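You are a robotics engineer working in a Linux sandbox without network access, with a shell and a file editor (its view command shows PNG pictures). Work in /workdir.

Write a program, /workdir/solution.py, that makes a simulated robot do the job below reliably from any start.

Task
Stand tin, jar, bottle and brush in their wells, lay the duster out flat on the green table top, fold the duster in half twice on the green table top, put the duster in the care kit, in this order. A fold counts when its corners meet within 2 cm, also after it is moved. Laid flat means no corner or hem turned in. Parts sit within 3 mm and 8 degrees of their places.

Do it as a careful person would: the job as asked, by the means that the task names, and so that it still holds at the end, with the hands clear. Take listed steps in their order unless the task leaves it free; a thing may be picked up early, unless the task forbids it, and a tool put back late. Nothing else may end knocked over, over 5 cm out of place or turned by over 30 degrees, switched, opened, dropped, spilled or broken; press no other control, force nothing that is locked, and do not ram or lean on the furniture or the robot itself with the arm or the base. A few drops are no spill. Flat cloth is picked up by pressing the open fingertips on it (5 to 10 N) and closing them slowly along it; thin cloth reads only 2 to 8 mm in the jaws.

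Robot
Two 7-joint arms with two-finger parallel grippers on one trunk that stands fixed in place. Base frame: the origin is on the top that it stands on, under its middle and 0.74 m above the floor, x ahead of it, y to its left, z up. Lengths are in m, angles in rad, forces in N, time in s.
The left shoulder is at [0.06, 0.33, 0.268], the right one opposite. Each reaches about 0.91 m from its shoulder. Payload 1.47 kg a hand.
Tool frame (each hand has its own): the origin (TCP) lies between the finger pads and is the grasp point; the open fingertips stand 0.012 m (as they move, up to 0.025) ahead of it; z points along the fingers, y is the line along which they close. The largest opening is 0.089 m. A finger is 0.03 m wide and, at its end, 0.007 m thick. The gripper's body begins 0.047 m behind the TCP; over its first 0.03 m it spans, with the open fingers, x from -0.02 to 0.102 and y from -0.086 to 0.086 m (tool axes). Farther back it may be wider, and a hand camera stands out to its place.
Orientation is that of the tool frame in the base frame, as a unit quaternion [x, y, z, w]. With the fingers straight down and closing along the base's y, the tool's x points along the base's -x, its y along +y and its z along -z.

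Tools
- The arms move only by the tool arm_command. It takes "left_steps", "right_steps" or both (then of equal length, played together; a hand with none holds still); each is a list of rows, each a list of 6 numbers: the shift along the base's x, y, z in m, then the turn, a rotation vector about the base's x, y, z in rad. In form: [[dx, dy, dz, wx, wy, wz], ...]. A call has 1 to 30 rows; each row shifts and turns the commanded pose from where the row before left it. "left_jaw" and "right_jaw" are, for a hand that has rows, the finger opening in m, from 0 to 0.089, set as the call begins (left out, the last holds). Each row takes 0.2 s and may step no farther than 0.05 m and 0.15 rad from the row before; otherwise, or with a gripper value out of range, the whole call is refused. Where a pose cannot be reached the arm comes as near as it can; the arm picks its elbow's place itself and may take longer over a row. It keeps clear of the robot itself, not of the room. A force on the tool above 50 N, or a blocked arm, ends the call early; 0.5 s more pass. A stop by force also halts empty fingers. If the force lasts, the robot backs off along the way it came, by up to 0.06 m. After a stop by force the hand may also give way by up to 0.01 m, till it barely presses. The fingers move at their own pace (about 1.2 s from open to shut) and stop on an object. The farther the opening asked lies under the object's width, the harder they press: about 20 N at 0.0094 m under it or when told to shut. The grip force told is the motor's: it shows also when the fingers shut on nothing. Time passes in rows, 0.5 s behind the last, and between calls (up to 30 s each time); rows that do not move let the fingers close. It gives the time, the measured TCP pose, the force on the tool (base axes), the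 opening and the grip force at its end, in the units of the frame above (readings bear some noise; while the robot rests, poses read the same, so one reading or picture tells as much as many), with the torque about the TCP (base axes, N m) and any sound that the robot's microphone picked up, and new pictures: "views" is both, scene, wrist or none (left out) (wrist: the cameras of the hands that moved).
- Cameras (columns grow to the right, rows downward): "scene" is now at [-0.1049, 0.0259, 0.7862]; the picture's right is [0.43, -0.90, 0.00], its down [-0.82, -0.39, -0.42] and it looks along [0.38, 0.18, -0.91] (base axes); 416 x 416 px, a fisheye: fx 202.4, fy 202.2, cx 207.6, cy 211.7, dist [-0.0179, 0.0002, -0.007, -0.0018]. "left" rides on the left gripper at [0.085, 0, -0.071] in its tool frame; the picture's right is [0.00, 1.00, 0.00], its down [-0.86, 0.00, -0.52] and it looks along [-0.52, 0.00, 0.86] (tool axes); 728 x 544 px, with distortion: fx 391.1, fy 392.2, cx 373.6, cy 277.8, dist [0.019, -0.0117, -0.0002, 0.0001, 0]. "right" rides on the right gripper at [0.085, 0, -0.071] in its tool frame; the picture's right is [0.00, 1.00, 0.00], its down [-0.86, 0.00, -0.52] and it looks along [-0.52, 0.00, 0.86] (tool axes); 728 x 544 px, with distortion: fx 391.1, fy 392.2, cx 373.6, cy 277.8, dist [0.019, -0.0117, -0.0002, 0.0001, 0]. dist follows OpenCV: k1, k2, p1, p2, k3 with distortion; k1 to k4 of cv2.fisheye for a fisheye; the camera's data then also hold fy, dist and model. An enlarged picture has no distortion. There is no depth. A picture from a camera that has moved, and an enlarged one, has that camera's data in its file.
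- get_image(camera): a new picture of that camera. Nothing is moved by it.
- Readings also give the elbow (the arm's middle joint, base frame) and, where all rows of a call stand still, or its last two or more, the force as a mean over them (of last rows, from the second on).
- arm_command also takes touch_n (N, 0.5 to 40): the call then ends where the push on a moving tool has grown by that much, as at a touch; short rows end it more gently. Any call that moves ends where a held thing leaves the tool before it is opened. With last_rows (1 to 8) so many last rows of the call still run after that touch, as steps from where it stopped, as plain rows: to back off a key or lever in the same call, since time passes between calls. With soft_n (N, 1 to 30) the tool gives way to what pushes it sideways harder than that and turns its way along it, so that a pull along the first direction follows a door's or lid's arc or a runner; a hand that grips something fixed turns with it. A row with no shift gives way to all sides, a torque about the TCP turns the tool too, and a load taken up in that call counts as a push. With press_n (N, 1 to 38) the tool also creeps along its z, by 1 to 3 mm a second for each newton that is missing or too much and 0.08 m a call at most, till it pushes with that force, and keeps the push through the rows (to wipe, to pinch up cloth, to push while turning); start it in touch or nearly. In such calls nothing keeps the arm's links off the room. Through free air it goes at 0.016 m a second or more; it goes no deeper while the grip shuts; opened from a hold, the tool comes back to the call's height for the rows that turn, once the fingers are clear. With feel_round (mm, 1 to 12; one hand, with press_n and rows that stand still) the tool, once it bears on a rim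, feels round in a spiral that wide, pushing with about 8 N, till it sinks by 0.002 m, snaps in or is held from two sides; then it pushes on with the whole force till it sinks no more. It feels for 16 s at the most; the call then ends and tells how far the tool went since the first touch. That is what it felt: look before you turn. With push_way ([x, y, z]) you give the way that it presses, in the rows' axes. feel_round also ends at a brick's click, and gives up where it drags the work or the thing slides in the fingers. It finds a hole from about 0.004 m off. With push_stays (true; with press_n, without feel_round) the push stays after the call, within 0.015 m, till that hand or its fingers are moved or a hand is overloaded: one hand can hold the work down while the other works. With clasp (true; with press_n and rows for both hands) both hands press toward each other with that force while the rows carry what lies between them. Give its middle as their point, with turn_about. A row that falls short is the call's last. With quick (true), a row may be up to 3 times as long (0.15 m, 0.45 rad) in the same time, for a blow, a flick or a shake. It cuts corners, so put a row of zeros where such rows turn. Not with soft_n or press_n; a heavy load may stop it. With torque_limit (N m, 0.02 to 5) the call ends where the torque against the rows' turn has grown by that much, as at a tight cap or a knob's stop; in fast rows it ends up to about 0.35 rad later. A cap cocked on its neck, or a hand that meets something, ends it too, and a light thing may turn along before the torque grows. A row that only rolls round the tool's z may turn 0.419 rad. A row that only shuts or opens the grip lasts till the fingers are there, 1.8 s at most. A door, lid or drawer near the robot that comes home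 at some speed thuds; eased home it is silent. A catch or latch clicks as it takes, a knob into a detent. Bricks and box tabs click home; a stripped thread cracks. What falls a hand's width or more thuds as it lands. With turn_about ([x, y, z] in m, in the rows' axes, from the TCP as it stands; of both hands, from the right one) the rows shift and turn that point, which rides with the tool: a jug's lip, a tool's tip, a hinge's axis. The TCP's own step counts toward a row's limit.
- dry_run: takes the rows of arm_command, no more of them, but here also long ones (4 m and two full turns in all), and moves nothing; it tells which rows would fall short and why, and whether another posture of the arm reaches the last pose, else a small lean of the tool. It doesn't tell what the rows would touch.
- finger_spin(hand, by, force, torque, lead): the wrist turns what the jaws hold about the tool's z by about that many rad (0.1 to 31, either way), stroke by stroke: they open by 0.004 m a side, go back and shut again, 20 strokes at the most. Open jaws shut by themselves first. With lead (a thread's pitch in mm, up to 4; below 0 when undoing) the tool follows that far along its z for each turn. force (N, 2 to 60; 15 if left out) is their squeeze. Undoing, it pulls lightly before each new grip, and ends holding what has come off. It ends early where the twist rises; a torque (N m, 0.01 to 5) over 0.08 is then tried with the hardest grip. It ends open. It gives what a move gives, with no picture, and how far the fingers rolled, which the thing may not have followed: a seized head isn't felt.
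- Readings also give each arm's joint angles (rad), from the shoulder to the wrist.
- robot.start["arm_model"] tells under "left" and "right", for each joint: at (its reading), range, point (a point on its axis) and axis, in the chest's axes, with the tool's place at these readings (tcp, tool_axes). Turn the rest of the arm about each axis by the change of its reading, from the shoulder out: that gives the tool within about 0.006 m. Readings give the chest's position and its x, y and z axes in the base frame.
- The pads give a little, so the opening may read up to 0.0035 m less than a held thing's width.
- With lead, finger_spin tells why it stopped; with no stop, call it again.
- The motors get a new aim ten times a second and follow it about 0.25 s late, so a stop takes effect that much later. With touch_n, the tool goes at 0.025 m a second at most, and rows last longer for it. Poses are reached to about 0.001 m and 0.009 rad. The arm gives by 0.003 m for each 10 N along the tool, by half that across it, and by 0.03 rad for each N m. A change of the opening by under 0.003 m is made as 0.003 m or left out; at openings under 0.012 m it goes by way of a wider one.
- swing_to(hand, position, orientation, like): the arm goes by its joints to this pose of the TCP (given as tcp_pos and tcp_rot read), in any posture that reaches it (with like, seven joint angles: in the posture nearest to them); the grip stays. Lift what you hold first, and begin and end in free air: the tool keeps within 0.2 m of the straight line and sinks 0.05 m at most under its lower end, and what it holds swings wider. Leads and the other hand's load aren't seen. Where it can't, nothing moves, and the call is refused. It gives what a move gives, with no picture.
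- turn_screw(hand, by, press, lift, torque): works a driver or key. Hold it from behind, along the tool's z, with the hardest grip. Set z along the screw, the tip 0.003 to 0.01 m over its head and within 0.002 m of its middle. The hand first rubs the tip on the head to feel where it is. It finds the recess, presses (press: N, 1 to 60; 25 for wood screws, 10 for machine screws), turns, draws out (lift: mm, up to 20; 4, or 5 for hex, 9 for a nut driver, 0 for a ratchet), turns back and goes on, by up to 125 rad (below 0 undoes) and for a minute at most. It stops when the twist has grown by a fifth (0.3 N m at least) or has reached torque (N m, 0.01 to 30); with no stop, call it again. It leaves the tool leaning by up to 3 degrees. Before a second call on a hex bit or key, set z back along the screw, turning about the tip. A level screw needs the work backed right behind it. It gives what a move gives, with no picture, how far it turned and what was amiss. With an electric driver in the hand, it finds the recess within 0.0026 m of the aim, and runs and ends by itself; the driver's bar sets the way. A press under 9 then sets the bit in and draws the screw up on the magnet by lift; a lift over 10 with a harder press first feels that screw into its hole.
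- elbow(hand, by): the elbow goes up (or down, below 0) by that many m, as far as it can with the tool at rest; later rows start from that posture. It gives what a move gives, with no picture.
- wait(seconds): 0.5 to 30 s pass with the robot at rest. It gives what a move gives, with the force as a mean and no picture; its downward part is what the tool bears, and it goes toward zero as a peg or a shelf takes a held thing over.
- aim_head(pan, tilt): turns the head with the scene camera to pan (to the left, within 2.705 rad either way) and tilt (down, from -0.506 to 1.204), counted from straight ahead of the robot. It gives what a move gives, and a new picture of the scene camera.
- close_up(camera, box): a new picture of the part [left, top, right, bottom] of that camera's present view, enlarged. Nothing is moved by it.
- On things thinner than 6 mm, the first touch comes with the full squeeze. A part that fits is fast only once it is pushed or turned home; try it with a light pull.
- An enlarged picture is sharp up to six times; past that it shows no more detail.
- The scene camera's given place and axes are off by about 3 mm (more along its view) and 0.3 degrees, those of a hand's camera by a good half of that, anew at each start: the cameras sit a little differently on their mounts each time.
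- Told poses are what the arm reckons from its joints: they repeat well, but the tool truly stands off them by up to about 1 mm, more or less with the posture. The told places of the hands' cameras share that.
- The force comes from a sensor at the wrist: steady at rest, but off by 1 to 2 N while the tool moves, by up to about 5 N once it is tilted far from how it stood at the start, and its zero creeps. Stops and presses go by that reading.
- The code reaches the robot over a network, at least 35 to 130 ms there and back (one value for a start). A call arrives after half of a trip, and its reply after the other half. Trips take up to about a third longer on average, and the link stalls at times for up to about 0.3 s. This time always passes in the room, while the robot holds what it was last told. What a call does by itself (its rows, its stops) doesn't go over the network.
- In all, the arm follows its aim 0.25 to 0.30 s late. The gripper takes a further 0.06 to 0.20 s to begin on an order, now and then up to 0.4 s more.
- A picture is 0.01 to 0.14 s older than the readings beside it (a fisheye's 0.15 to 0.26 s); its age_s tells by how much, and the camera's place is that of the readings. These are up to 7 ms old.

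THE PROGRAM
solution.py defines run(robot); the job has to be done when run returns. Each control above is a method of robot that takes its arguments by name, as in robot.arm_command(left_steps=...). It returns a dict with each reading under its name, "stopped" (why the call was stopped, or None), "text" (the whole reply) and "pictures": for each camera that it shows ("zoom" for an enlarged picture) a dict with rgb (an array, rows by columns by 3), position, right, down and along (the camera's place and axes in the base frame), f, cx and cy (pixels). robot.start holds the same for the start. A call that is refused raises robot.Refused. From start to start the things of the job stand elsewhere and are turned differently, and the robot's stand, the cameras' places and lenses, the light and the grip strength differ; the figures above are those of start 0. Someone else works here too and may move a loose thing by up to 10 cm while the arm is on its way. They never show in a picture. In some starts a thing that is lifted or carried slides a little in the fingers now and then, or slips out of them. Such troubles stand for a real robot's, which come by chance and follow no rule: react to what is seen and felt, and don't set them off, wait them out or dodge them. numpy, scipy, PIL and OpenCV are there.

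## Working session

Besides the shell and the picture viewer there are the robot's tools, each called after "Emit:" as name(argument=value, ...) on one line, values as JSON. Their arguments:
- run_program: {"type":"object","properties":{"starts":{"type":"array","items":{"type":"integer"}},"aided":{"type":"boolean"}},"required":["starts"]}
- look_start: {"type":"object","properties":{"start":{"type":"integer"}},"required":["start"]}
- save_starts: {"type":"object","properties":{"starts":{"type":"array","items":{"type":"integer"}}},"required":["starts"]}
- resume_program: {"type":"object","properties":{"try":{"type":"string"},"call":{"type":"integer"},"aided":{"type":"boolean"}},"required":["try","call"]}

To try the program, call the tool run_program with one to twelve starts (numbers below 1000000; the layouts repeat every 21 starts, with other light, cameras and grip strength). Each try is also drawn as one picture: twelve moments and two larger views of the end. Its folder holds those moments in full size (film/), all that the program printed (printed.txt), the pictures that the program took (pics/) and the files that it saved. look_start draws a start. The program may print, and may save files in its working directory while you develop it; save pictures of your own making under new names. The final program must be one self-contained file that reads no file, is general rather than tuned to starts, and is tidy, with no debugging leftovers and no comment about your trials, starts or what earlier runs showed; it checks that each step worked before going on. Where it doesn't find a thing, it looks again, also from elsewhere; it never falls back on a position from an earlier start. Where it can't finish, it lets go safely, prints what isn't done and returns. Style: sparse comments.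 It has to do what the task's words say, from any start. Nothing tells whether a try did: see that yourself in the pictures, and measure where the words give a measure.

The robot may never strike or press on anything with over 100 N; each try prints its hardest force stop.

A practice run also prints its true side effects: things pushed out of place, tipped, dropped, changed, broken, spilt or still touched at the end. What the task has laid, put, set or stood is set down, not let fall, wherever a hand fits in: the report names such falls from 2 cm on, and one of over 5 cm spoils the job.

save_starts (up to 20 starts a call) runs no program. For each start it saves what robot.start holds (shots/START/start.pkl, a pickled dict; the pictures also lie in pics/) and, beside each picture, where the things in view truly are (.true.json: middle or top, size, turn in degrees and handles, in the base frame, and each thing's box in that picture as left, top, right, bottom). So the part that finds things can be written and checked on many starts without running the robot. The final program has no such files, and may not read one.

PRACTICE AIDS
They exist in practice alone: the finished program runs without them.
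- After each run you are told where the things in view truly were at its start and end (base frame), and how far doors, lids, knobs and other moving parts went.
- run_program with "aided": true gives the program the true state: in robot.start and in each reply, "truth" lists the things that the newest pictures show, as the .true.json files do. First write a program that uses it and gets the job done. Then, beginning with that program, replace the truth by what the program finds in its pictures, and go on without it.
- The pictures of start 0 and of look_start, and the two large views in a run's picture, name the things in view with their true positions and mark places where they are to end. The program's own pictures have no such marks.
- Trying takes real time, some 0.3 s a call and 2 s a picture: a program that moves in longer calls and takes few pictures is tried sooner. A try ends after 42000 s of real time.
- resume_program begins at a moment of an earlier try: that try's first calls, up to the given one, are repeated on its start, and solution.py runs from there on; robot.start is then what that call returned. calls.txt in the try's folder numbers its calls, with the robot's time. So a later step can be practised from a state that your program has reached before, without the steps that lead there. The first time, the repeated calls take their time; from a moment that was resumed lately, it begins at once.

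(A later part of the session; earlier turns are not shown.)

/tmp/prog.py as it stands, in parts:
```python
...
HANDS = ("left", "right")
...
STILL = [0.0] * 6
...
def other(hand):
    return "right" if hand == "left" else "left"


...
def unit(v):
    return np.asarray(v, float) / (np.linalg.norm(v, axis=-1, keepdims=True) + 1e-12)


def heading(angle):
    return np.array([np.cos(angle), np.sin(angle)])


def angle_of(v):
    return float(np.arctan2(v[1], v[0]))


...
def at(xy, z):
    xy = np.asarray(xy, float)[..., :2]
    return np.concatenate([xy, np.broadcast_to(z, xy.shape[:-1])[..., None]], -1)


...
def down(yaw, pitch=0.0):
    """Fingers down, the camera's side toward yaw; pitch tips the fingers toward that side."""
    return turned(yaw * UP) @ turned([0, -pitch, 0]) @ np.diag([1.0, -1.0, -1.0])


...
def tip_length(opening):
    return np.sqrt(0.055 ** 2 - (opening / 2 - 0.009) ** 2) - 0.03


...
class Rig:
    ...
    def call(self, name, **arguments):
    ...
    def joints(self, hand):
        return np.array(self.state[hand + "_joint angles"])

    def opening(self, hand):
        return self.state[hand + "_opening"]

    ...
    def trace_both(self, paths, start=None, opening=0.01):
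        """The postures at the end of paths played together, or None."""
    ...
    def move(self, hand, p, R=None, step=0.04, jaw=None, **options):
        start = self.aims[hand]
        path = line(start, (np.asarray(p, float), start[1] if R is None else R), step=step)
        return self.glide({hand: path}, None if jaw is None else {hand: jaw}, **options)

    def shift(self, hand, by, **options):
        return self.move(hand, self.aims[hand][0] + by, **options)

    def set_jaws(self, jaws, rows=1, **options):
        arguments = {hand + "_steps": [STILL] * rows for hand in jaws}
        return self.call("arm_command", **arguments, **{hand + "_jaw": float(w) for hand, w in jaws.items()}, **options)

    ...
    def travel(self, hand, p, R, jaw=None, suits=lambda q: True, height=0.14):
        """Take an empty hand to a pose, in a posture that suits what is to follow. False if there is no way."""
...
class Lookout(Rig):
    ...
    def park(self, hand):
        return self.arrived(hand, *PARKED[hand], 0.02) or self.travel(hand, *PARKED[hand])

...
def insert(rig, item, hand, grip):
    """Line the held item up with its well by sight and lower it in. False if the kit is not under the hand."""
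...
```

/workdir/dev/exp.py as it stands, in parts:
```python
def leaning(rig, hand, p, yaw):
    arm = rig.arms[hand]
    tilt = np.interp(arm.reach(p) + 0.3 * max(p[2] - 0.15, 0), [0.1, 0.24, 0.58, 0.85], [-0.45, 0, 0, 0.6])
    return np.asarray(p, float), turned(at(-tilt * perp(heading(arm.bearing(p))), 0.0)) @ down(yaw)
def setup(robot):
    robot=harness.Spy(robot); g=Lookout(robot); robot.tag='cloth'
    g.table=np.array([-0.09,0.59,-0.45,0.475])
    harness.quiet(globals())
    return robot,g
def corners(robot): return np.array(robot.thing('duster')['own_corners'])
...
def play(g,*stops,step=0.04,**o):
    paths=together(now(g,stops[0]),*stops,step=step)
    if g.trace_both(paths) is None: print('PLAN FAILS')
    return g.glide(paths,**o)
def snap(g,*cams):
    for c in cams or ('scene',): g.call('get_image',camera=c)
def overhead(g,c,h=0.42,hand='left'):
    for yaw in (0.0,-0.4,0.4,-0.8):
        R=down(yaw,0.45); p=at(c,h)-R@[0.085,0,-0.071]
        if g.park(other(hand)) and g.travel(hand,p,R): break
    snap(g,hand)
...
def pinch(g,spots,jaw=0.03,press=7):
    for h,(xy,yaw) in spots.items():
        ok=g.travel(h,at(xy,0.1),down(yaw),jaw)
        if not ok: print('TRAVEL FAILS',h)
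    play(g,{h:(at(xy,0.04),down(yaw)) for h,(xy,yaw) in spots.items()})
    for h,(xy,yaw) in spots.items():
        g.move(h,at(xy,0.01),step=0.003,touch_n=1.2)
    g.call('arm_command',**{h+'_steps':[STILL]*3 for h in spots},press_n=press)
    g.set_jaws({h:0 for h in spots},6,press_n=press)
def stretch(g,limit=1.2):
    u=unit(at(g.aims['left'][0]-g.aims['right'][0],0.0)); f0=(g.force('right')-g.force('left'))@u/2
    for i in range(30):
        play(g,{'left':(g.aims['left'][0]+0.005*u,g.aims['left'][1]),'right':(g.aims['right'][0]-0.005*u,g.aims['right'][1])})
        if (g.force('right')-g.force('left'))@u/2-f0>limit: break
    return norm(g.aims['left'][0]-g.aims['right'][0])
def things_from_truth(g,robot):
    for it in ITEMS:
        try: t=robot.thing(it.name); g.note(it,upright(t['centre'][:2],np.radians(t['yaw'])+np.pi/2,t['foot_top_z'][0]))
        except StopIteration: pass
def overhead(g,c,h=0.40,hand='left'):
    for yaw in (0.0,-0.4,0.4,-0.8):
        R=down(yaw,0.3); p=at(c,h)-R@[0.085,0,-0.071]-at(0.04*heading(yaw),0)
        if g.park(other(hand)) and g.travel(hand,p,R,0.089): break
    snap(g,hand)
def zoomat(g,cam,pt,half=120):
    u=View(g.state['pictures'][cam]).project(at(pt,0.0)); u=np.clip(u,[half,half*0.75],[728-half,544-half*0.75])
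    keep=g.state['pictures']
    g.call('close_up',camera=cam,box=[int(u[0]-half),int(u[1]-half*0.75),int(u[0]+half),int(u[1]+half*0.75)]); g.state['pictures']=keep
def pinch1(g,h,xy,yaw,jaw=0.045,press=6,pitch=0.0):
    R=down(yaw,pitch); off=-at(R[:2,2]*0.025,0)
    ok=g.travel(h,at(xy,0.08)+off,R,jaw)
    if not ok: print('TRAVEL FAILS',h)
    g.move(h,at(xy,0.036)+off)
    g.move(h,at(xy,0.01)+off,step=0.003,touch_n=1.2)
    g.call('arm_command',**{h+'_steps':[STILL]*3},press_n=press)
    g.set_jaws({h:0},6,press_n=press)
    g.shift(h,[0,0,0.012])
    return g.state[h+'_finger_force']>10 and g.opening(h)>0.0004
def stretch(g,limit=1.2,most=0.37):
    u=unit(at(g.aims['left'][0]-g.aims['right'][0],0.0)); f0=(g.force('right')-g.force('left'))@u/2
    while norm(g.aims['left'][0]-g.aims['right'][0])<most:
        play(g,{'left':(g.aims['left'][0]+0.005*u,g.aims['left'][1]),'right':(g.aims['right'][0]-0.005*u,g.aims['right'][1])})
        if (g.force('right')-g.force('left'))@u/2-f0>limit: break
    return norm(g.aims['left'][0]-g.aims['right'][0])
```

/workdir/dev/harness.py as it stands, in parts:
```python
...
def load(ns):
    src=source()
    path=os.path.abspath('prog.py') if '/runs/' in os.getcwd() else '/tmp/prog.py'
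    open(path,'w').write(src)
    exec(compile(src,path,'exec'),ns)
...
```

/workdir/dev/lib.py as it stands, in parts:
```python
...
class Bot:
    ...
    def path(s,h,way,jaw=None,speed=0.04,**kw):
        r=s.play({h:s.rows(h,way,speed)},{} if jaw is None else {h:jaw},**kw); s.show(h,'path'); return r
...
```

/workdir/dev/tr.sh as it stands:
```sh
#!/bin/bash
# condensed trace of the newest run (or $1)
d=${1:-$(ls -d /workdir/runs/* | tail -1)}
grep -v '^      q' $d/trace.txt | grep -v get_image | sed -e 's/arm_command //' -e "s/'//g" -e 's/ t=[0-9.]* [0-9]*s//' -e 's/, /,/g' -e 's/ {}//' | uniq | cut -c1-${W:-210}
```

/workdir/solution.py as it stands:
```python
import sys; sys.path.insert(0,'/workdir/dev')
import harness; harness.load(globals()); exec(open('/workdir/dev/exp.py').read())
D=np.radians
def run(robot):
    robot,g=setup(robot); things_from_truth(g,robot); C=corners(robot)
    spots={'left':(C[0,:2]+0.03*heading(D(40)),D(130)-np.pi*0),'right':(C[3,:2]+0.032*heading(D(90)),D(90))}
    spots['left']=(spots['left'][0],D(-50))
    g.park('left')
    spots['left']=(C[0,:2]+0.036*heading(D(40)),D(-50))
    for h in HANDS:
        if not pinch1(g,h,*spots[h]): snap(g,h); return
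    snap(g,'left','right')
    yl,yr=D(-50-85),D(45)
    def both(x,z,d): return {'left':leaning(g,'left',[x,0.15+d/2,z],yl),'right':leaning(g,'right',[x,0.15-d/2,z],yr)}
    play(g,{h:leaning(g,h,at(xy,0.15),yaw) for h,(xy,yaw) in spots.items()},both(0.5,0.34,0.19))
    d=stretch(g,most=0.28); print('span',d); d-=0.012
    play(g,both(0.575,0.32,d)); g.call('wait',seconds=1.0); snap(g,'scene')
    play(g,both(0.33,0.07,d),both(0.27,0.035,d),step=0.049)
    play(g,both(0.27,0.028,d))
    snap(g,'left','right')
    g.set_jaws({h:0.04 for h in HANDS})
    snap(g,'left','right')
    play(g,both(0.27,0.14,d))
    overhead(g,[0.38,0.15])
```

View /workdir/viz/m.png

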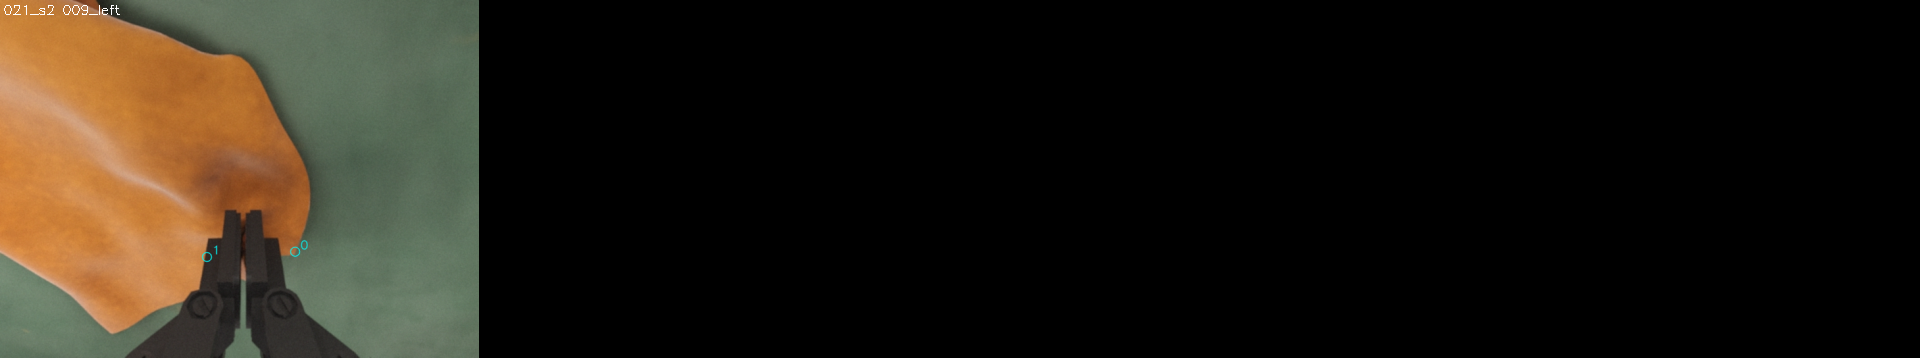

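```bash
cd /workdir && sed -i "s/return g.state\[h+'_finger_force'\]>10 and g.opening(h)>0.0004/return g.state[h+'_finger_force']>3 and g.opening(h)>0.0004/" dev/exp.py && sed -i "s/    for h in HANDS:/    for h in ('right',):/; s/    g.park('left')//" solution.py && cat solution.py | sed -n 4,12p
```

```text
def run(robot):
    robot,g=setup(robot); things_from_truth(g,robot); C=corners(robot)
    spots={'left':(C[0,:2]+0.03*heading(D(40)),D(130)-np.pi*0),'right':(C[3,:2]+0.032*heading(D(90)),D(90))}
    spots['left']=(spots['left'][0],D(-50))

    spots['left']=(C[0,:2]+0.036*heading(D(40)),D(-50))
    for h in ('right',):
        if not pinch1(g,h,*spots[h]): snap(g,h); return
    snap(g,'left','right')
```

Emit:
resume_program(try="021_start2", call=76, aided=true)

```text
start 2: the program ran to its end; ended at 154 s after 27 calls; force stops 0; side effects: none; picture: runs/022_start2/film.png
truly, at the start (base frame, m): care kit middle [0.446, -0.211, 0.015], turned 89.0 degrees; horsehair brush middle [0.196, -0.072, 0.018], turned -155.0 degrees; balm tin middle [0.058, -0.196, 0.014], turned 173.0 degrees; wax jar middle [0.232, -0.367, 0.021], turned 79.0 degrees; lotion bottle middle [0.296, -0.381, 0.042], turned 95.0 degrees; duster middle [0.375, 0.19, 0.02], its own corners [[0.407, 0.06, 0.001], [0.388, 0.19, 0.001], [0.276, 0.295, 0.001], [0.43, 0.174, 0.021]], 20% lying open; green table top top [0.25, 0.012, 0.0], turned 0.0 degrees; care kit top [0.447, -0.161, 0.005], turned 89.0 degrees
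truly, at the end (base frame, m): care kit middle [0.446, -0.211, 0.015], turned 89.0 degrees; horsehair brush middle [0.196, -0.072, 0.018], turned -155.0 degrees; balm tin middle [0.058, -0.196, 0.014], turned 173.0 degrees; wax jar middle [0.232, -0.367, 0.021], turned 79.0 degrees; lotion bottle middle [0.296, -0.381, 0.042], turned 95.0 degrees; duster middle [0.372, 0.144, 0.004], its own corners [[0.302, 0.278, 0.001], [0.492, 0.27, 0.019], [0.505, -0.001, 0.001], [0.253, 0.004, 0.007]], 82% lying open; green table top top [0.25, 0.012, 0.0], turned 0.0 degrees; care kit top [0.447, -0.161, 0.005], turned 89.0 degrees
```

```bash
cd /workdir && W=170 dev/tr.sh | grep -v 'stopped in' | tail -32; d=$(ls -d runs/* | tail -1); python dev/cshow.py 4 480 $d/rec/*.png; tail -1 $d/calls.txt
```

```text
[1] {right_jaw: 0.045} R n=15 p=[0.4669,0.106,0.0797] F=[0.4,-0.1,0.6] o=0.0452/0.0
[2] R n=2 p=[0.4659,0.1057,0.0361] F=[0.8,0.0,0.4] o=0.0452/0.0
[3] {touch_n: 1.2} R n=9 p=[0.4664,0.1062,0.0298] F=[0.2,-0.1,0.2] o=0.0452/0.0
[4] {press_n: 6} R n=3 p=[0.4672,0.1064,0.0248] F=[-0.3,-1.0,4.8] o=0.0452/1.1
[5] {right_jaw: 0.0,press_n: 6} R n=6 p=[0.4675,0.1071,0.0262] F=[-0.5,-0.8,6.5] o=0.0052/4.3
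[6] R n=1 p=[0.4661,0.1058,0.0349] F=[0.3,-0.5,0.6] o=0.002/23.9
      cloth [[0.254,0.153,0.011],[0.287,0.19,0.001],[0.432,0.134,0.001],[0.483,0.077,0.001]] open 0.4 top 0.035
## PLAN FAILS
[9] L n=15 p=[0.5,0.2456,0.3395] F=[-0.3,0.3,-0.7] o=0.002/5.2 R n=15 p=[0.5005,0.0543,0.3401] F=[0.5,-0.2,0.1] o=0.002/24.0
[10] L n=1 p=[0.4996,0.2504,0.3393] F=[0.1,0.0,-0.4] o=0.002/5.3 R n=1 p=[0.4997,0.0496,0.339] F=[0.3,-0.3,0.0] o=0.002/24.2
[11] L n=1 p=[0.5002,0.2559,0.3395] F=[0.1,0.1,-0.4] o=0.002/5.0 R n=1 p=[0.5005,0.0454,0.3389] F=[0.6,-0.2,0.2] o=0.002/24.4
[12] L n=1 p=[0.4999,0.2605,0.3391] F=[-0.2,-0.2,-0.4] o=0.002/5.9 R n=1 p=[0.5005,0.0404,0.34] F=[0.4,-0.3,0.3] o=0.002/23.6
[13] L n=1 p=[0.4998,0.2657,0.3393] F=[0.0,-0.3,-0.4] o=0.002/5.2 R n=1 p=[0.4996,0.0353,0.3397] F=[0.3,0.3,0.0] o=0.002/23.8
[14] L n=1 p=[0.4994,0.2702,0.3391] F=[0.1,-1.9,-0.6] o=0.0024/6.0 R n=1 p=[0.4997,0.0309,0.3395] F=[0.2,2.5,0.2] o=0.002/23.9
## span 0.2401074159848907
[15] L n=2 p=[0.5748,0.2635,0.3199] F=[-0.1,-0.2,-0.4] o=0.002/5.3 R n=2 p=[0.5749,0.0365,0.3199] F=[0.4,-0.1,0.3] o=0.002/24.2
[16] wait {seconds: 1.0}
      cloth [[0.589,0.28,0.266],[0.608,0.253,0.079],[0.628,0.022,0.088],[0.567,0.013,0.276]] open 0.13 top 0.317
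## PLAN FAILS
[18] L n=10 p=[0.271,0.2635,0.0356] F=[-0.3,0.0,-0.6] o=0.002/4.7 R n=10 p=[0.2707,0.0361,0.0357] F=[0.3,0.2,0.4] o=0.002/23.8
[19] L n=1 p=[0.2716,0.2633,0.0307] F=[0.7,-0.3,4.5] o=0.002/5.4 R n=1 p=[0.2711,0.0359,0.0293] F=[0.3,0.9,2.9] o=0.002/24.2
      cloth [[0.297,0.28,0.001],[0.492,0.271,0.019],[0.504,-0.001,0.001],[0.264,0.006,0.01]] open 0.8 top 0.023
      cloth [[0.298,0.28,0.001],[0.492,0.271,0.019],[0.504,-0.001,0.001],[0.264,0.006,0.01]] open 0.8 top 0.023
[22] {left_jaw: 0.04,right_jaw: 0.04} L n=1 p=[0.2719,0.2635,0.0312] F=[0.3,0.4,-0.1] o=0.04/0.1 R n=1 p=[0.2709,0.0355,0.028] F=[0.3,0.0,0.4] o=0.04/0.0
      cloth [[0.302,0.278,0.001],[0.492,0.27,0.019],[0.505,-0.001,0.001],[0.255,0.004,0.007]] open 0.82 top 0.024
## PLAN FAILS
[25] L n=3 p=[0.2681,0.2645,0.0791] F=[-0.1,0.4,-0.2] o=0.04/0.1 R n=3 p=[0.2704,0.0361,0.0825] F=[0.3,-0.1,0.2] o=0.04/0.0
[26] R n=12 p=[0.3603,-0.2998,0.3303] F=[0.1,0.0,0.3] o=0.04/0.1
      cloth [[0.302,0.278,0.001],[0.492,0.27,0.019],[0.505,-0.001,0.001],[0.253,0.004,0.007]] open 0.82 top 0.022
103 154.4 s get_image
```

View /workdir/viz/m.png

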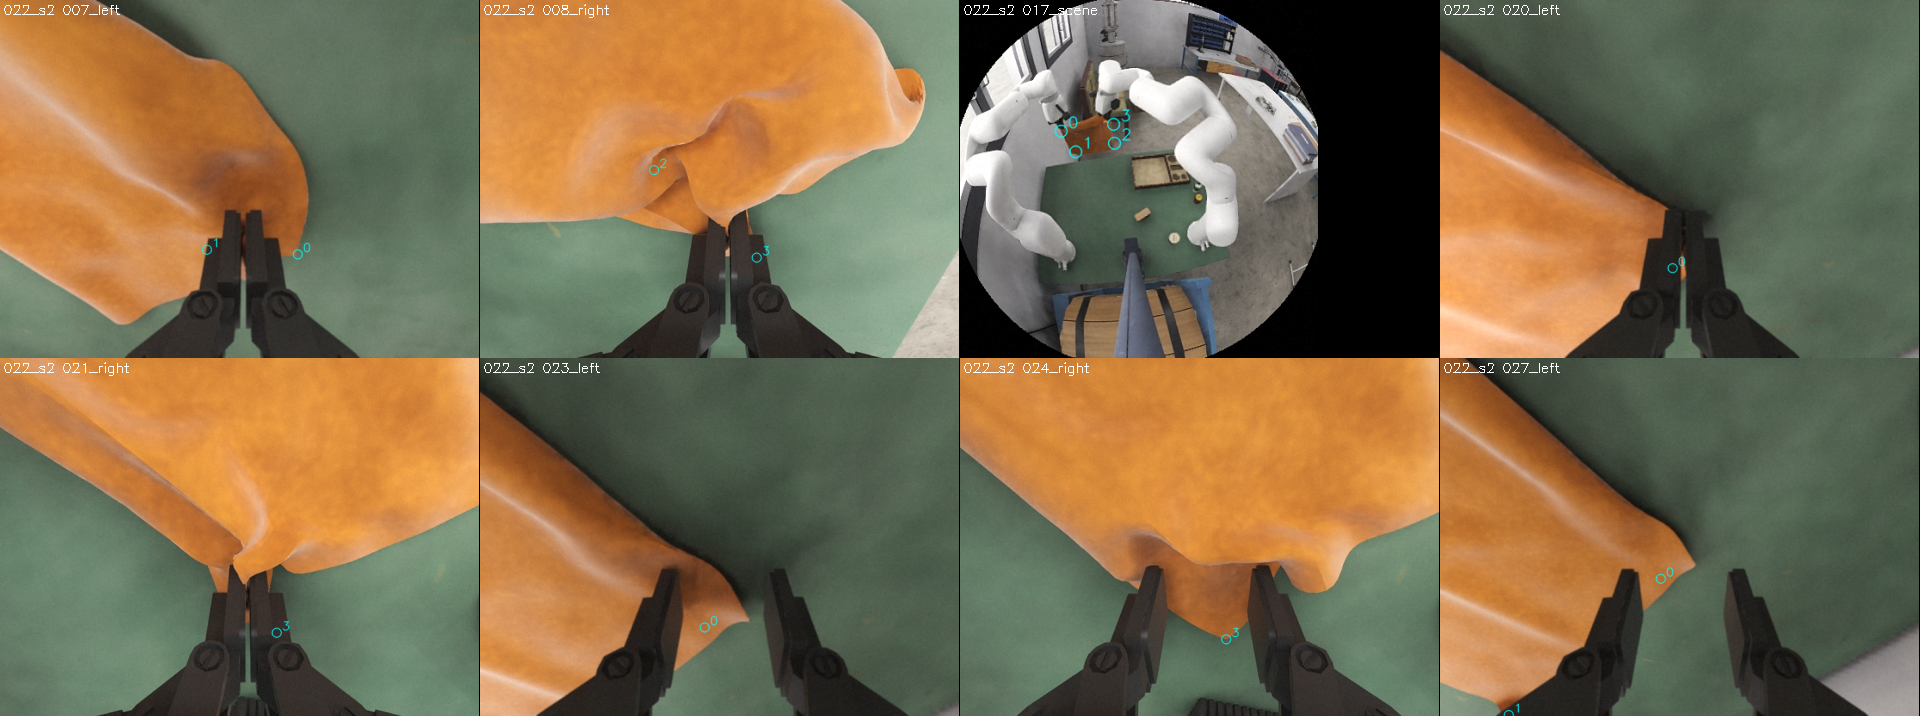

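```bash
cd /workdir && cat > solution.py <<'E'
import sys; sys.path.insert(0,'/workdir/dev')
import harness; harness.load(globals()); exec(open('/workdir/dev/exp.py').read())
D=np.radians
def run(robot):
    robot,g=setup(robot); things_from_truth(g,robot)
    print(g.joints('left'))
    g.move('left',[0.36,0.24,0.2],down(D(-60)))
    overhead(g,[0.38,0.15]); C=corners(robot)
    for k in range(4): zoomat(g,'left',C[k],60)
E
grep -A1 '^\[25' runs/022_start2/trace.txt | tail -1; grep '      q' runs/022_start2/trace.txt | tail -4
```

```text
      > the left forearm leant on something, up to 55 N | stopped in row 3 (left hand): the arm was blocked (forearm on something outside); the commanded pose is now the measured one
      qr [1.716, 0.29, -0.637, 2.416, 0.353, 0.517, 0.003]
      ql [0.23, -0.606, 0.101, 3.032, 0.075, 0.784, -2.105]
      qr [1.777, 0.11, -0.724, 2.412, 0.124, 0.644, 0.175]
      qr [1.004, -1.114, -0.49, 2.524, -0.67, 1.405, 0.726]
```

Emit:
resume_program(try="022_start2", call=103, aided=true)

```text
start 2: the program ran to its end; ended at 160 s after 7 calls; force stops 0; side effects: none; picture: runs/023_start2/film.png
truly, at the start (base frame, m): care kit middle [0.446, -0.211, 0.015], turned 89.0 degrees; horsehair brush middle [0.196, -0.072, 0.018], turned -155.0 degrees; balm tin middle [0.058, -0.196, 0.014], turned 173.0 degrees; wax jar middle [0.232, -0.367, 0.021], turned 79.0 degrees; lotion bottle middle [0.296, -0.381, 0.042], turned 95.0 degrees; duster middle [0.375, 0.19, 0.02], its own corners [[0.407, 0.06, 0.001], [0.388, 0.19, 0.001], [0.276, 0.295, 0.001], [0.43, 0.174, 0.021]], 20% lying open; green table top top [0.25, 0.012, 0.0], turned 0.0 degrees; care kit top [0.447, -0.161, 0.005], turned 89.0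 degrees
truly, at the end (base frame, m): care kit middle [0.446, -0.211, 0.015], turned 89.0 degrees; horsehair brush middle [0.196, -0.072, 0.018], turned -155.0 degrees; balm tin middle [0.058, -0.196, 0.014], turned 173.0 degrees; wax jar middle [0.232, -0.367, 0.021], turned 79.0 degrees; lotion bottle middle [0.296, -0.381, 0.042], turned 95.0 degrees; duster middle [0.372, 0.144, 0.004], its own corners [[0.302, 0.278, 0.001], [0.492, 0.27, 0.019], [0.505, -0.001, 0.001], [0.253, 0.004, 0.007]], 82% lying open; green table top top [0.25, 0.012, 0.0], turned 0.0 degrees; care kit top [0.447, -0.161, 0.005], turned 89.0 degrees
```

```bash
cd /workdir && W=170 dev/tr.sh | grep -v 'stopped in' | tail -3; d=$(ls -d runs/* | tail -1); python dev/cshow.py 3 600 $d/rec/*.png; tail -1 $d/calls.txt
```

```text
      cloth [[0.302,0.278,0.001],[0.492,0.27,0.019],[0.505,-0.001,0.001],[0.253,0.004,0.007]] open 0.82 top 0.022
[7 t=None 6s] close_up {camera: left}
      cloth [[0.302,0.278,0.001],[0.492,0.27,0.019],[0.505,-0.001,0.001],[0.253,0.004,0.007]] open 0.82 top 0.022
110 160.2 s close_up
```

View /workdir/viz/m.png

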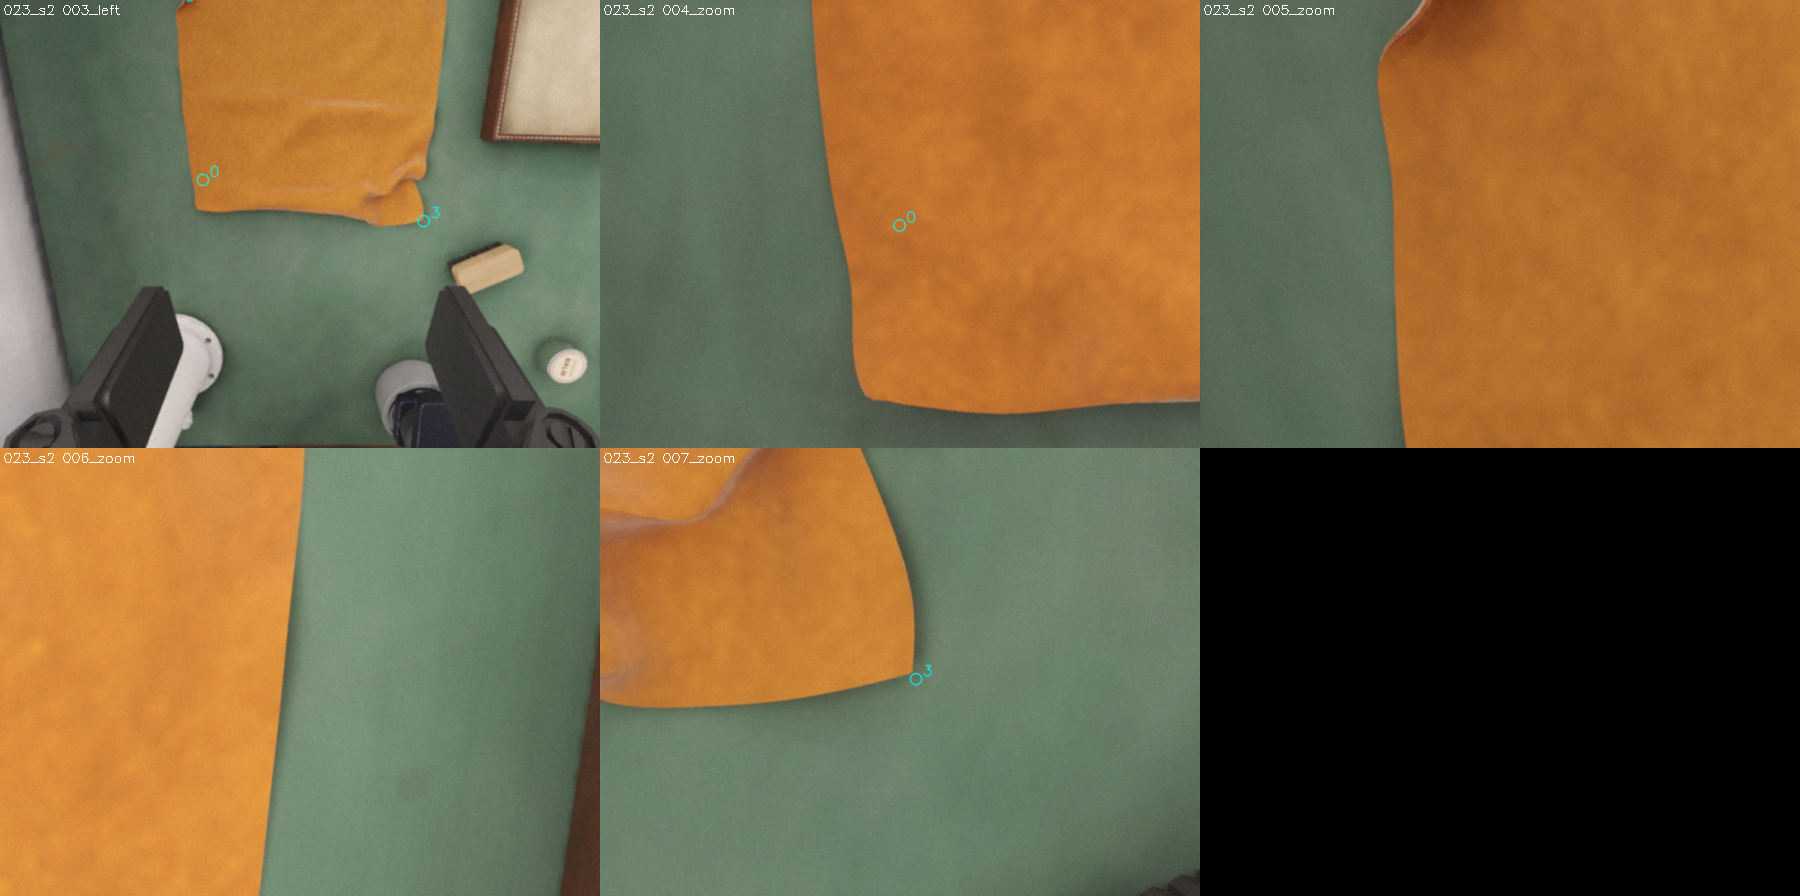

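```bash
cd /workdir && python - <<'E'
s=open('dev/exp.py').read()
s=s.replace("if g.trace_both(paths) is None: print('PLAN FAILS')","if g.trace_both(paths) is None: raise RuntimeError('PLAN FAILS')")
s=s.replace("if not ok: print('TRAVEL FAILS',h)","if not ok: raise RuntimeError('TRAVEL FAILS '+h)")
s=s.replace("g.table=np.array([-0.09,0.59,-0.45,0.475])","g.table=np.array([-0.09,0.59,-0.45,0.475]); g.kit=np.array([0.446,-0.211,1.55])")
s+='''
def overhead(g,c,h=0.44,hand='left'):
    for yaw in (0.0,-0.4,0.4,-0.8):
        R=down(yaw,0.5); p=at(c,h)-R@[0.085,0,-0.071]-at(0.03*heading(yaw),0)
        if g.park(other(hand)) and g.travel(hand,p,R,0.089): break
    snap(g,hand)
'''
open('dev/exp.py','w').write(s)
E
cat > solution.py <<'E'
import sys; sys.path.insert(0,'/workdir/dev')
import harness; harness.load(globals()); exec(open('/workdir/dev/exp.py').read())
D=np.radians
def run(robot):
    robot,g=setup(robot); things_from_truth(g,robot); C=corners(robot)
    spots={'left':([0.497,0.245],0.0),'right':([0.498,0.028],0.0)}
    g.park('left')
    for h in HANDS:
        if not pinch1(g,h,*spots[h],jaw=0.04): snap(g,h); return
    snap(g,'left','right')
    def both(x,z,d): return {'left':leaning(g,'left',[x,0.13+d/2,z],0),'right':leaning(g,'right',[x,0.13-d/2,z],0)}
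    play(g,both(0.42,0.16,0.2),both(0.33,0.33,0.2))
    d=stretch(g,most=0.28); print('span',d); d-=0.012
    play(g,both(0.31,0.325,d)); g.call('wait',seconds=1.0); snap(g,'scene')
    play(g,both(0.52,0.08,d),both(0.565,0.045,d),step=0.049)
    play(g,both(0.555,0.031,d))
    snap(g,'left','right')
    g.set_jaws({h:0.04 for h in HANDS})
    play(g,both(0.555,0.14,d))
    overhead(g,[0.42,0.13])
E
```

```text
(no output)
```

Emit:
resume_program(try="023_start2", call=106, aided=true)

```text
start 2: the program ran to its end; ended at 176 s after 9 calls; force stops 0; side effects: care cloth is still touched; picture: runs/024_start2/film.png
truly, at the start (base frame, m): care kit middle [0.446, -0.211, 0.015], turned 89.0 degrees; horsehair brush middle [0.196, -0.072, 0.018], turned -155.0 degrees; balm tin middle [0.058, -0.196, 0.014], turned 173.0 degrees; wax jar middle [0.232, -0.367, 0.021], turned 79.0 degrees; lotion bottle middle [0.296, -0.381, 0.042], turned 95.0 degrees; duster middle [0.375, 0.19, 0.02], its own corners [[0.407, 0.06, 0.001], [0.388, 0.19, 0.001], [0.276, 0.295, 0.001], [0.43, 0.174, 0.021]], 20% lying open; green table top top [0.25, 0.012, 0.0], turned 0.0 degrees; care kit top [0.447, -0.161, 0.005], turned 89.0 degrees
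truly, at the end (base frame, m): care kit middle [0.446, -0.211, 0.015], turned 89.0 degrees; horsehair brush middle [0.196, -0.072, 0.018], turned -155.0 degrees; balm tin middle [0.058, -0.196, 0.014], turned 173.0 degrees; wax jar middle [0.232, -0.367, 0.021], turned 79.0 degrees; lotion bottle middle [0.296, -0.381, 0.042], turned 95.0 degrees; duster middle [0.377, 0.148, 0.004], its own corners [[0.304, 0.278, 0.001], [0.494, 0.249, 0.01], [0.522, 0.014, 0.001], [0.25, 0.004, 0.007]], 81% lying open; green table top top [0.25, 0.012, 0.0], turned 0.0 degrees; care kit top [0.447, -0.161, 0.005], turned 89.0 degrees
```

```bash
cd /workdir && W=150 dev/tr.sh | grep -E 'cloth|jaw: 0.0,|##|lean' | tail -32; d=$(ls -d runs/* | tail -1); python dev/cshow.py 3 600 $d/rec/*.png; tail -1 $d/calls.txt
```

```text
[7] {left_jaw: 0.0,press_n: 6} L n=6 p=[0.4982,0.2448,0.0263] F=[0.1,0.9,4.9] o=0.0024/2.7
      cloth [[0.304,0.278,0.001],[0.494,0.249,0.01],[0.522,0.014,0.001],[0.25,0.004,0.007]] open 0.81 top 0.025
115 176.2 s get_image
```

View /workdir/viz/m.png

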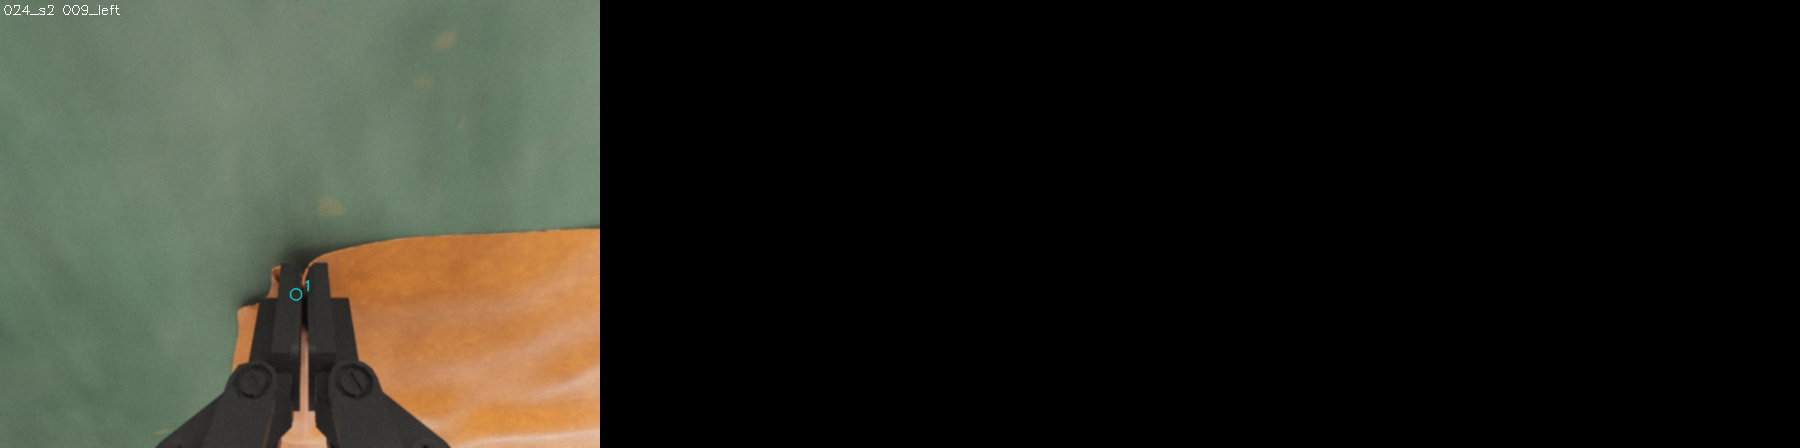

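```bash
cd /workdir && python - <<'E'
s=open('dev/exp.py').read()
s=s.replace("return g.state[h+'_finger_force']>3 and g.opening(h)>0.0004","if g.state[h+'_finger_force']<10: g.set_jaws({h:0},2)\n    return g.opening(h)>0.0004")
open('dev/exp.py','w').write(s)
s=open('solution.py').read()
s=s.replace("    g.park('left')\n    for h in HANDS:","    g.set_jaws({'left':0},1); g.set_jaws({'left':0},4)\n    for h in ('right',):").replace("[0.498,0.028]","[0.512,0.042]")
open('solution.py','w').write(s)
E
```

```text
(no output)
```

Emit:
resume_program(try="024_start2", call=115, aided=true)

```text
start 2: the program ran to its end; ended at 216 s after 25 calls; force stops 0; side effects: none; picture: runs/025_start2/film.png
truly, at the start (base frame, m): care kit middle [0.446, -0.211, 0.015], turned 89.0 degrees; horsehair brush middle [0.196, -0.072, 0.018], turned -155.0 degrees; balm tin middle [0.058, -0.196, 0.014], turned 173.0 degrees; wax jar middle [0.232, -0.367, 0.021], turned 79.0 degrees; lotion bottle middle [0.296, -0.381, 0.042], turned 95.0 degrees; duster middle [0.375, 0.19, 0.02], its own corners [[0.407, 0.06, 0.001], [0.388, 0.19, 0.001], [0.276, 0.295, 0.001], [0.43, 0.174, 0.021]], 20% lying open; green table top top [0.25, 0.012, 0.0], turned 0.0 degrees; care kit top [0.447, -0.161, 0.005], turned 89.0 degrees
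truly, at the end (base frame, m): care kit middle [0.446, -0.211, 0.015], turned 89.0 degrees; horsehair brush middle [0.196, -0.072, 0.018], turned -155.0 degrees; balm tin middle [0.058, -0.196, 0.014], turned 173.0 degrees; wax jar middle [0.232, -0.367, 0.021], turned 79.0 degrees; lotion bottle middle [0.296, -0.381, 0.042], turned 95.0 degrees; duster middle [0.434, 0.145, 0.003], its own corners [[0.308, 0.296, 0.005], [0.556, 0.252, 0.017], [0.574, 0.003, 0.001], [0.295, 0.011, 0.006]], 89% lying open; green table top top [0.25, 0.012, 0.0], turned 0.0 degrees; care kit top [0.447, -0.161, 0.005], turned 89.0 degrees
```

```bash
cd /workdir && W=150 dev/tr.sh | grep -E 'cloth|jaw: 0.0|##|lean' | tail -32; d=$(ls -d runs/* | tail -1); python dev/cshow.py 3 600 $d/rec/*.png; tail -1 $d/calls.txt
```

```text
[1] {left_jaw: 0.0} L n=1 p=[0.4971,0.2449,0.0358] F=[0.0,0.2,-0.1] o=0.0024/2.8
[2] {left_jaw: 0.0} L n=4 p=[0.4971,0.2449,0.0358] F=[-0.2,0.2,-0.1] o=0.0024/2.5
[3] {right_jaw: 0.04} R n=13 p=[0.5119,0.042,0.0799] F=[0.3,-0.2,0.1] o=0.04/0.1
[7] {right_jaw: 0.0,press_n: 6} R n=6 p=[0.5124,0.0459,0.0245] F=[-0.3,3.6,6.4] o=0.0024/9.3
[9] {right_jaw: 0.0} R n=2 p=[0.5108,0.0451,0.0324] F=[-0.1,3.9,0.4] o=0.0024/9.5
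      cloth [[0.304,0.278,0.001],[0.495,0.247,0.01],[0.522,0.032,0.001],[0.248,0.004,0.006]] open 0.8 top 0.025
## span 0.20340521133933614
      cloth [[0.292,0.289,0.065],[0.309,0.245,0.283],[0.32,0.03,0.284],[0.284,0.01,0.054]] open 0.17 top 0.314
      cloth [[0.308,0.296,0.005],[0.556,0.24,0.014],[0.569,0.022,0.001],[0.295,0.011,0.006]] open 0.85 top 0.02
[21] {left_jaw: 0.04,right_jaw: 0.04} L n=1 p=[0.5557,0.2268,0.0315] F=[-0.2,0.0,0.0] o=0.04/0.1 R n=1 p=[0.5554,0.0341,0.0306] F=[-0.1,0.0,0.2] o=0.0
[24] {left_jaw: 0.089} L n=8 p=[0.3484,0.1304,0.3366] F=[0.4,-0.4,-0.2] o=0.0888/0.1
      cloth [[0.308,0.296,0.005],[0.556,0.252,0.017],[0.574,0.003,0.001],[0.295,0.011,0.006]] open 0.89 top 0.022
140 215.6 s get_image
```

View /workdir/viz/m.png

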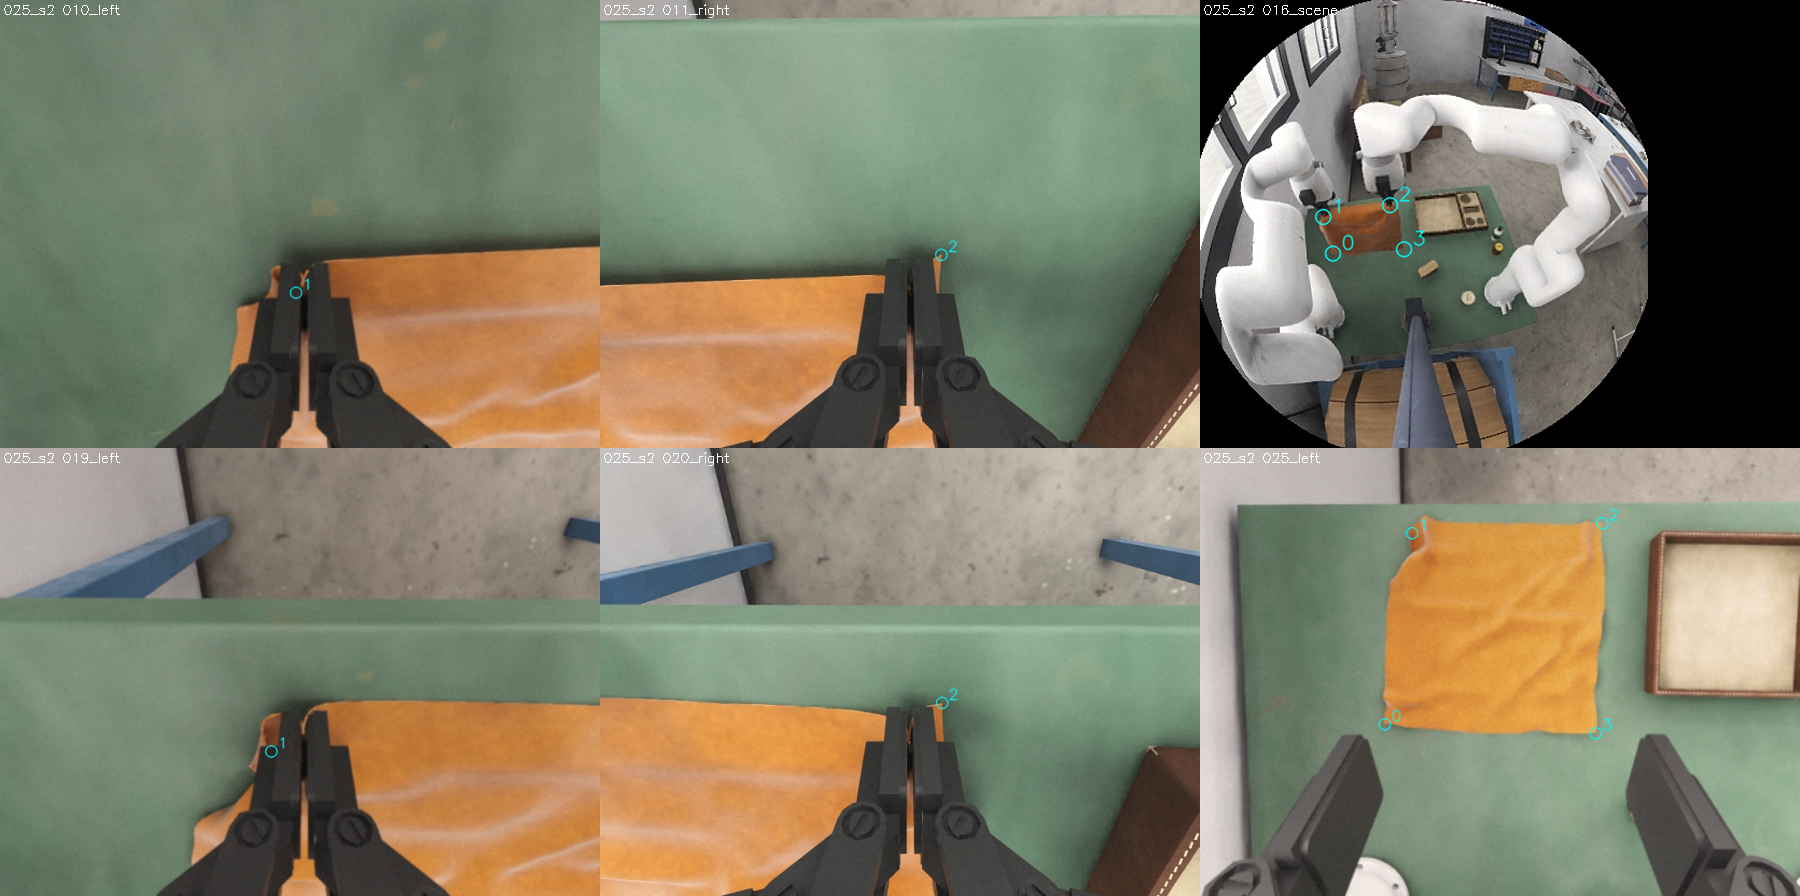

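```bash
cd /workdir && cat >> dev/exp.py <<'E'
def touch(g,h,xy,yaw,jaw,press):
    if not g.travel(h,at(xy,0.07),down(yaw),jaw): raise RuntimeError('TRAVEL FAILS '+h)
    g.move(h,at(xy,tip_length(jaw)+0.012))
    g.move(h,at(xy,0.005),step=0.003,touch_n=1.2)
    g.call('arm_command',**{h+'_steps':[STILL]*3},press_n=press)
E
cat > solution.py <<'E'
import sys; sys.path.insert(0,'/workdir/dev')
import harness; harness.load(globals()); exec(open('/workdir/dev/exp.py').read())
D=np.radians
def run(robot):
    robot,g=setup(robot); things_from_truth(g,robot); C=corners(robot)
    touch(g,'left',[0.32,0.15],0.0,0.085,3)
    g.call('arm_command',left_steps=[[-0.01,0,0,0,0,0]]*6,press_n=3)
    g.shift('left',[0,0,0.06])
    overhead(g,[0.38,0.13]); C=corners(robot)
    ideal=C[2,:2]+C[0,:2]-C[3,:2]; out=unit(ideal-C[3,:2]); print(ideal)
    touch(g,'left',ideal-0.075*out,angle_of(out)-np.pi/2,0.008,4)
    snap(g,'left')
    g.call('arm_command',left_steps=[list(at(out*0.008,0))+[0,0,0]]*5+[STILL]*2,left_jaw=0.089,press_n=4)
    snap(g,'left')
    g.shift('left',[0,0,0.06])
    overhead(g,[0.38,0.13])
E
```

```text
(no output)
```

Emit:
resume_program(try="025_start2", call=140, aided=true)

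```text
start 2: the program ran to its end; ended at 242 s after 18 calls; force stops 0; side effects: none; picture: runs/026_start2/film.png
truly, at the start (base frame, m): care kit middle [0.446, -0.211, 0.015], turned 89.0 degrees; horsehair brush middle [0.196, -0.072, 0.018], turned -155.0 degrees; balm tin middle [0.058, -0.196, 0.014], turned 173.0 degrees; wax jar middle [0.232, -0.367, 0.021], turned 79.0 degrees; lotion bottle middle [0.296, -0.381, 0.042], turned 95.0 degrees; duster middle [0.375, 0.19, 0.02], its own corners [[0.407, 0.06, 0.001], [0.388, 0.19, 0.001], [0.276, 0.295, 0.001], [0.43, 0.174, 0.021]], 20% lying open; green table top top [0.25, 0.012, 0.0], turned 0.0 degrees; care kit top [0.447, -0.161, 0.005], turned 89.0 degrees
truly, at the end (base frame, m): care kit middle [0.446, -0.211, 0.015], turned 89.0 degrees; horsehair brush middle [0.196, -0.072, 0.018], turned -155.0 degrees; balm tin middle [0.058, -0.196, 0.014], turned 173.0 degrees; wax jar middle [0.232, -0.367, 0.021], turned 79.0 degrees; lotion bottle middle [0.296, -0.381, 0.042], turned 95.0 degrees; duster middle [0.394, 0.153, 0.002], its own corners [[0.262, 0.304, 0.008], [0.539, 0.276, 0.018], [0.532, 0.0, 0.001], [0.244, 0.017, 0.006]], 97% lying open; green table top top [0.25, 0.012, 0.0], turned 0.0 degrees; care kit top [0.447, -0.161, 0.005], turned 89.0 degrees
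```

```bash
cd /workdir && W=150 dev/tr.sh | grep -E 'cloth|press|##|lean' | tail -32; d=$(ls -d runs/* | tail -1); python dev/cshow.py 4 480 $d/rec/*.png; tail -1 $d/calls.txt
```

```text
[4] {press_n: 3} L n=3 p=[0.321,0.1494,0.0149] F=[-0.2,0.8,3.4] o=0.0856/1.4
[5] {press_n: 3} L n=6 p=[0.2618,0.1492,0.015] F=[0.7,-0.1,3.7] o=0.0856/1.4
      cloth [[0.251,0.294,0.008],[0.524,0.256,0.015],[0.525,-0.003,0.001],[0.239,0.007,0.006]] open 0.94 top 0.015
## [0.537 0.284]
[12] {press_n: 4} L n=3 p=[0.4826,0.2343,0.0261] F=[-0.9,0.4,4.3] o=0.0084/0.0
      cloth [[0.251,0.294,0.008],[0.524,0.259,0.015],[0.525,-0.003,0.001],[0.239,0.007,0.006]] open 0.94 top 0.015
[14] {left_jaw: 0.089,press_n: 4} L n=7 p=[0.5109,0.2615,0.0188] F=[-0.5,0.1,0.1] o=0.0888/0.1
      cloth [[0.262,0.304,0.008],[0.539,0.276,0.018],[0.532,0.0,0.001],[0.244,0.017,0.006]] open 0.97 top 0.018
      cloth [[0.262,0.304,0.008],[0.539,0.276,0.018],[0.532,0.0,0.001],[0.244,0.017,0.006]] open 0.97 top 0.018
158 241.7 s get_image
```

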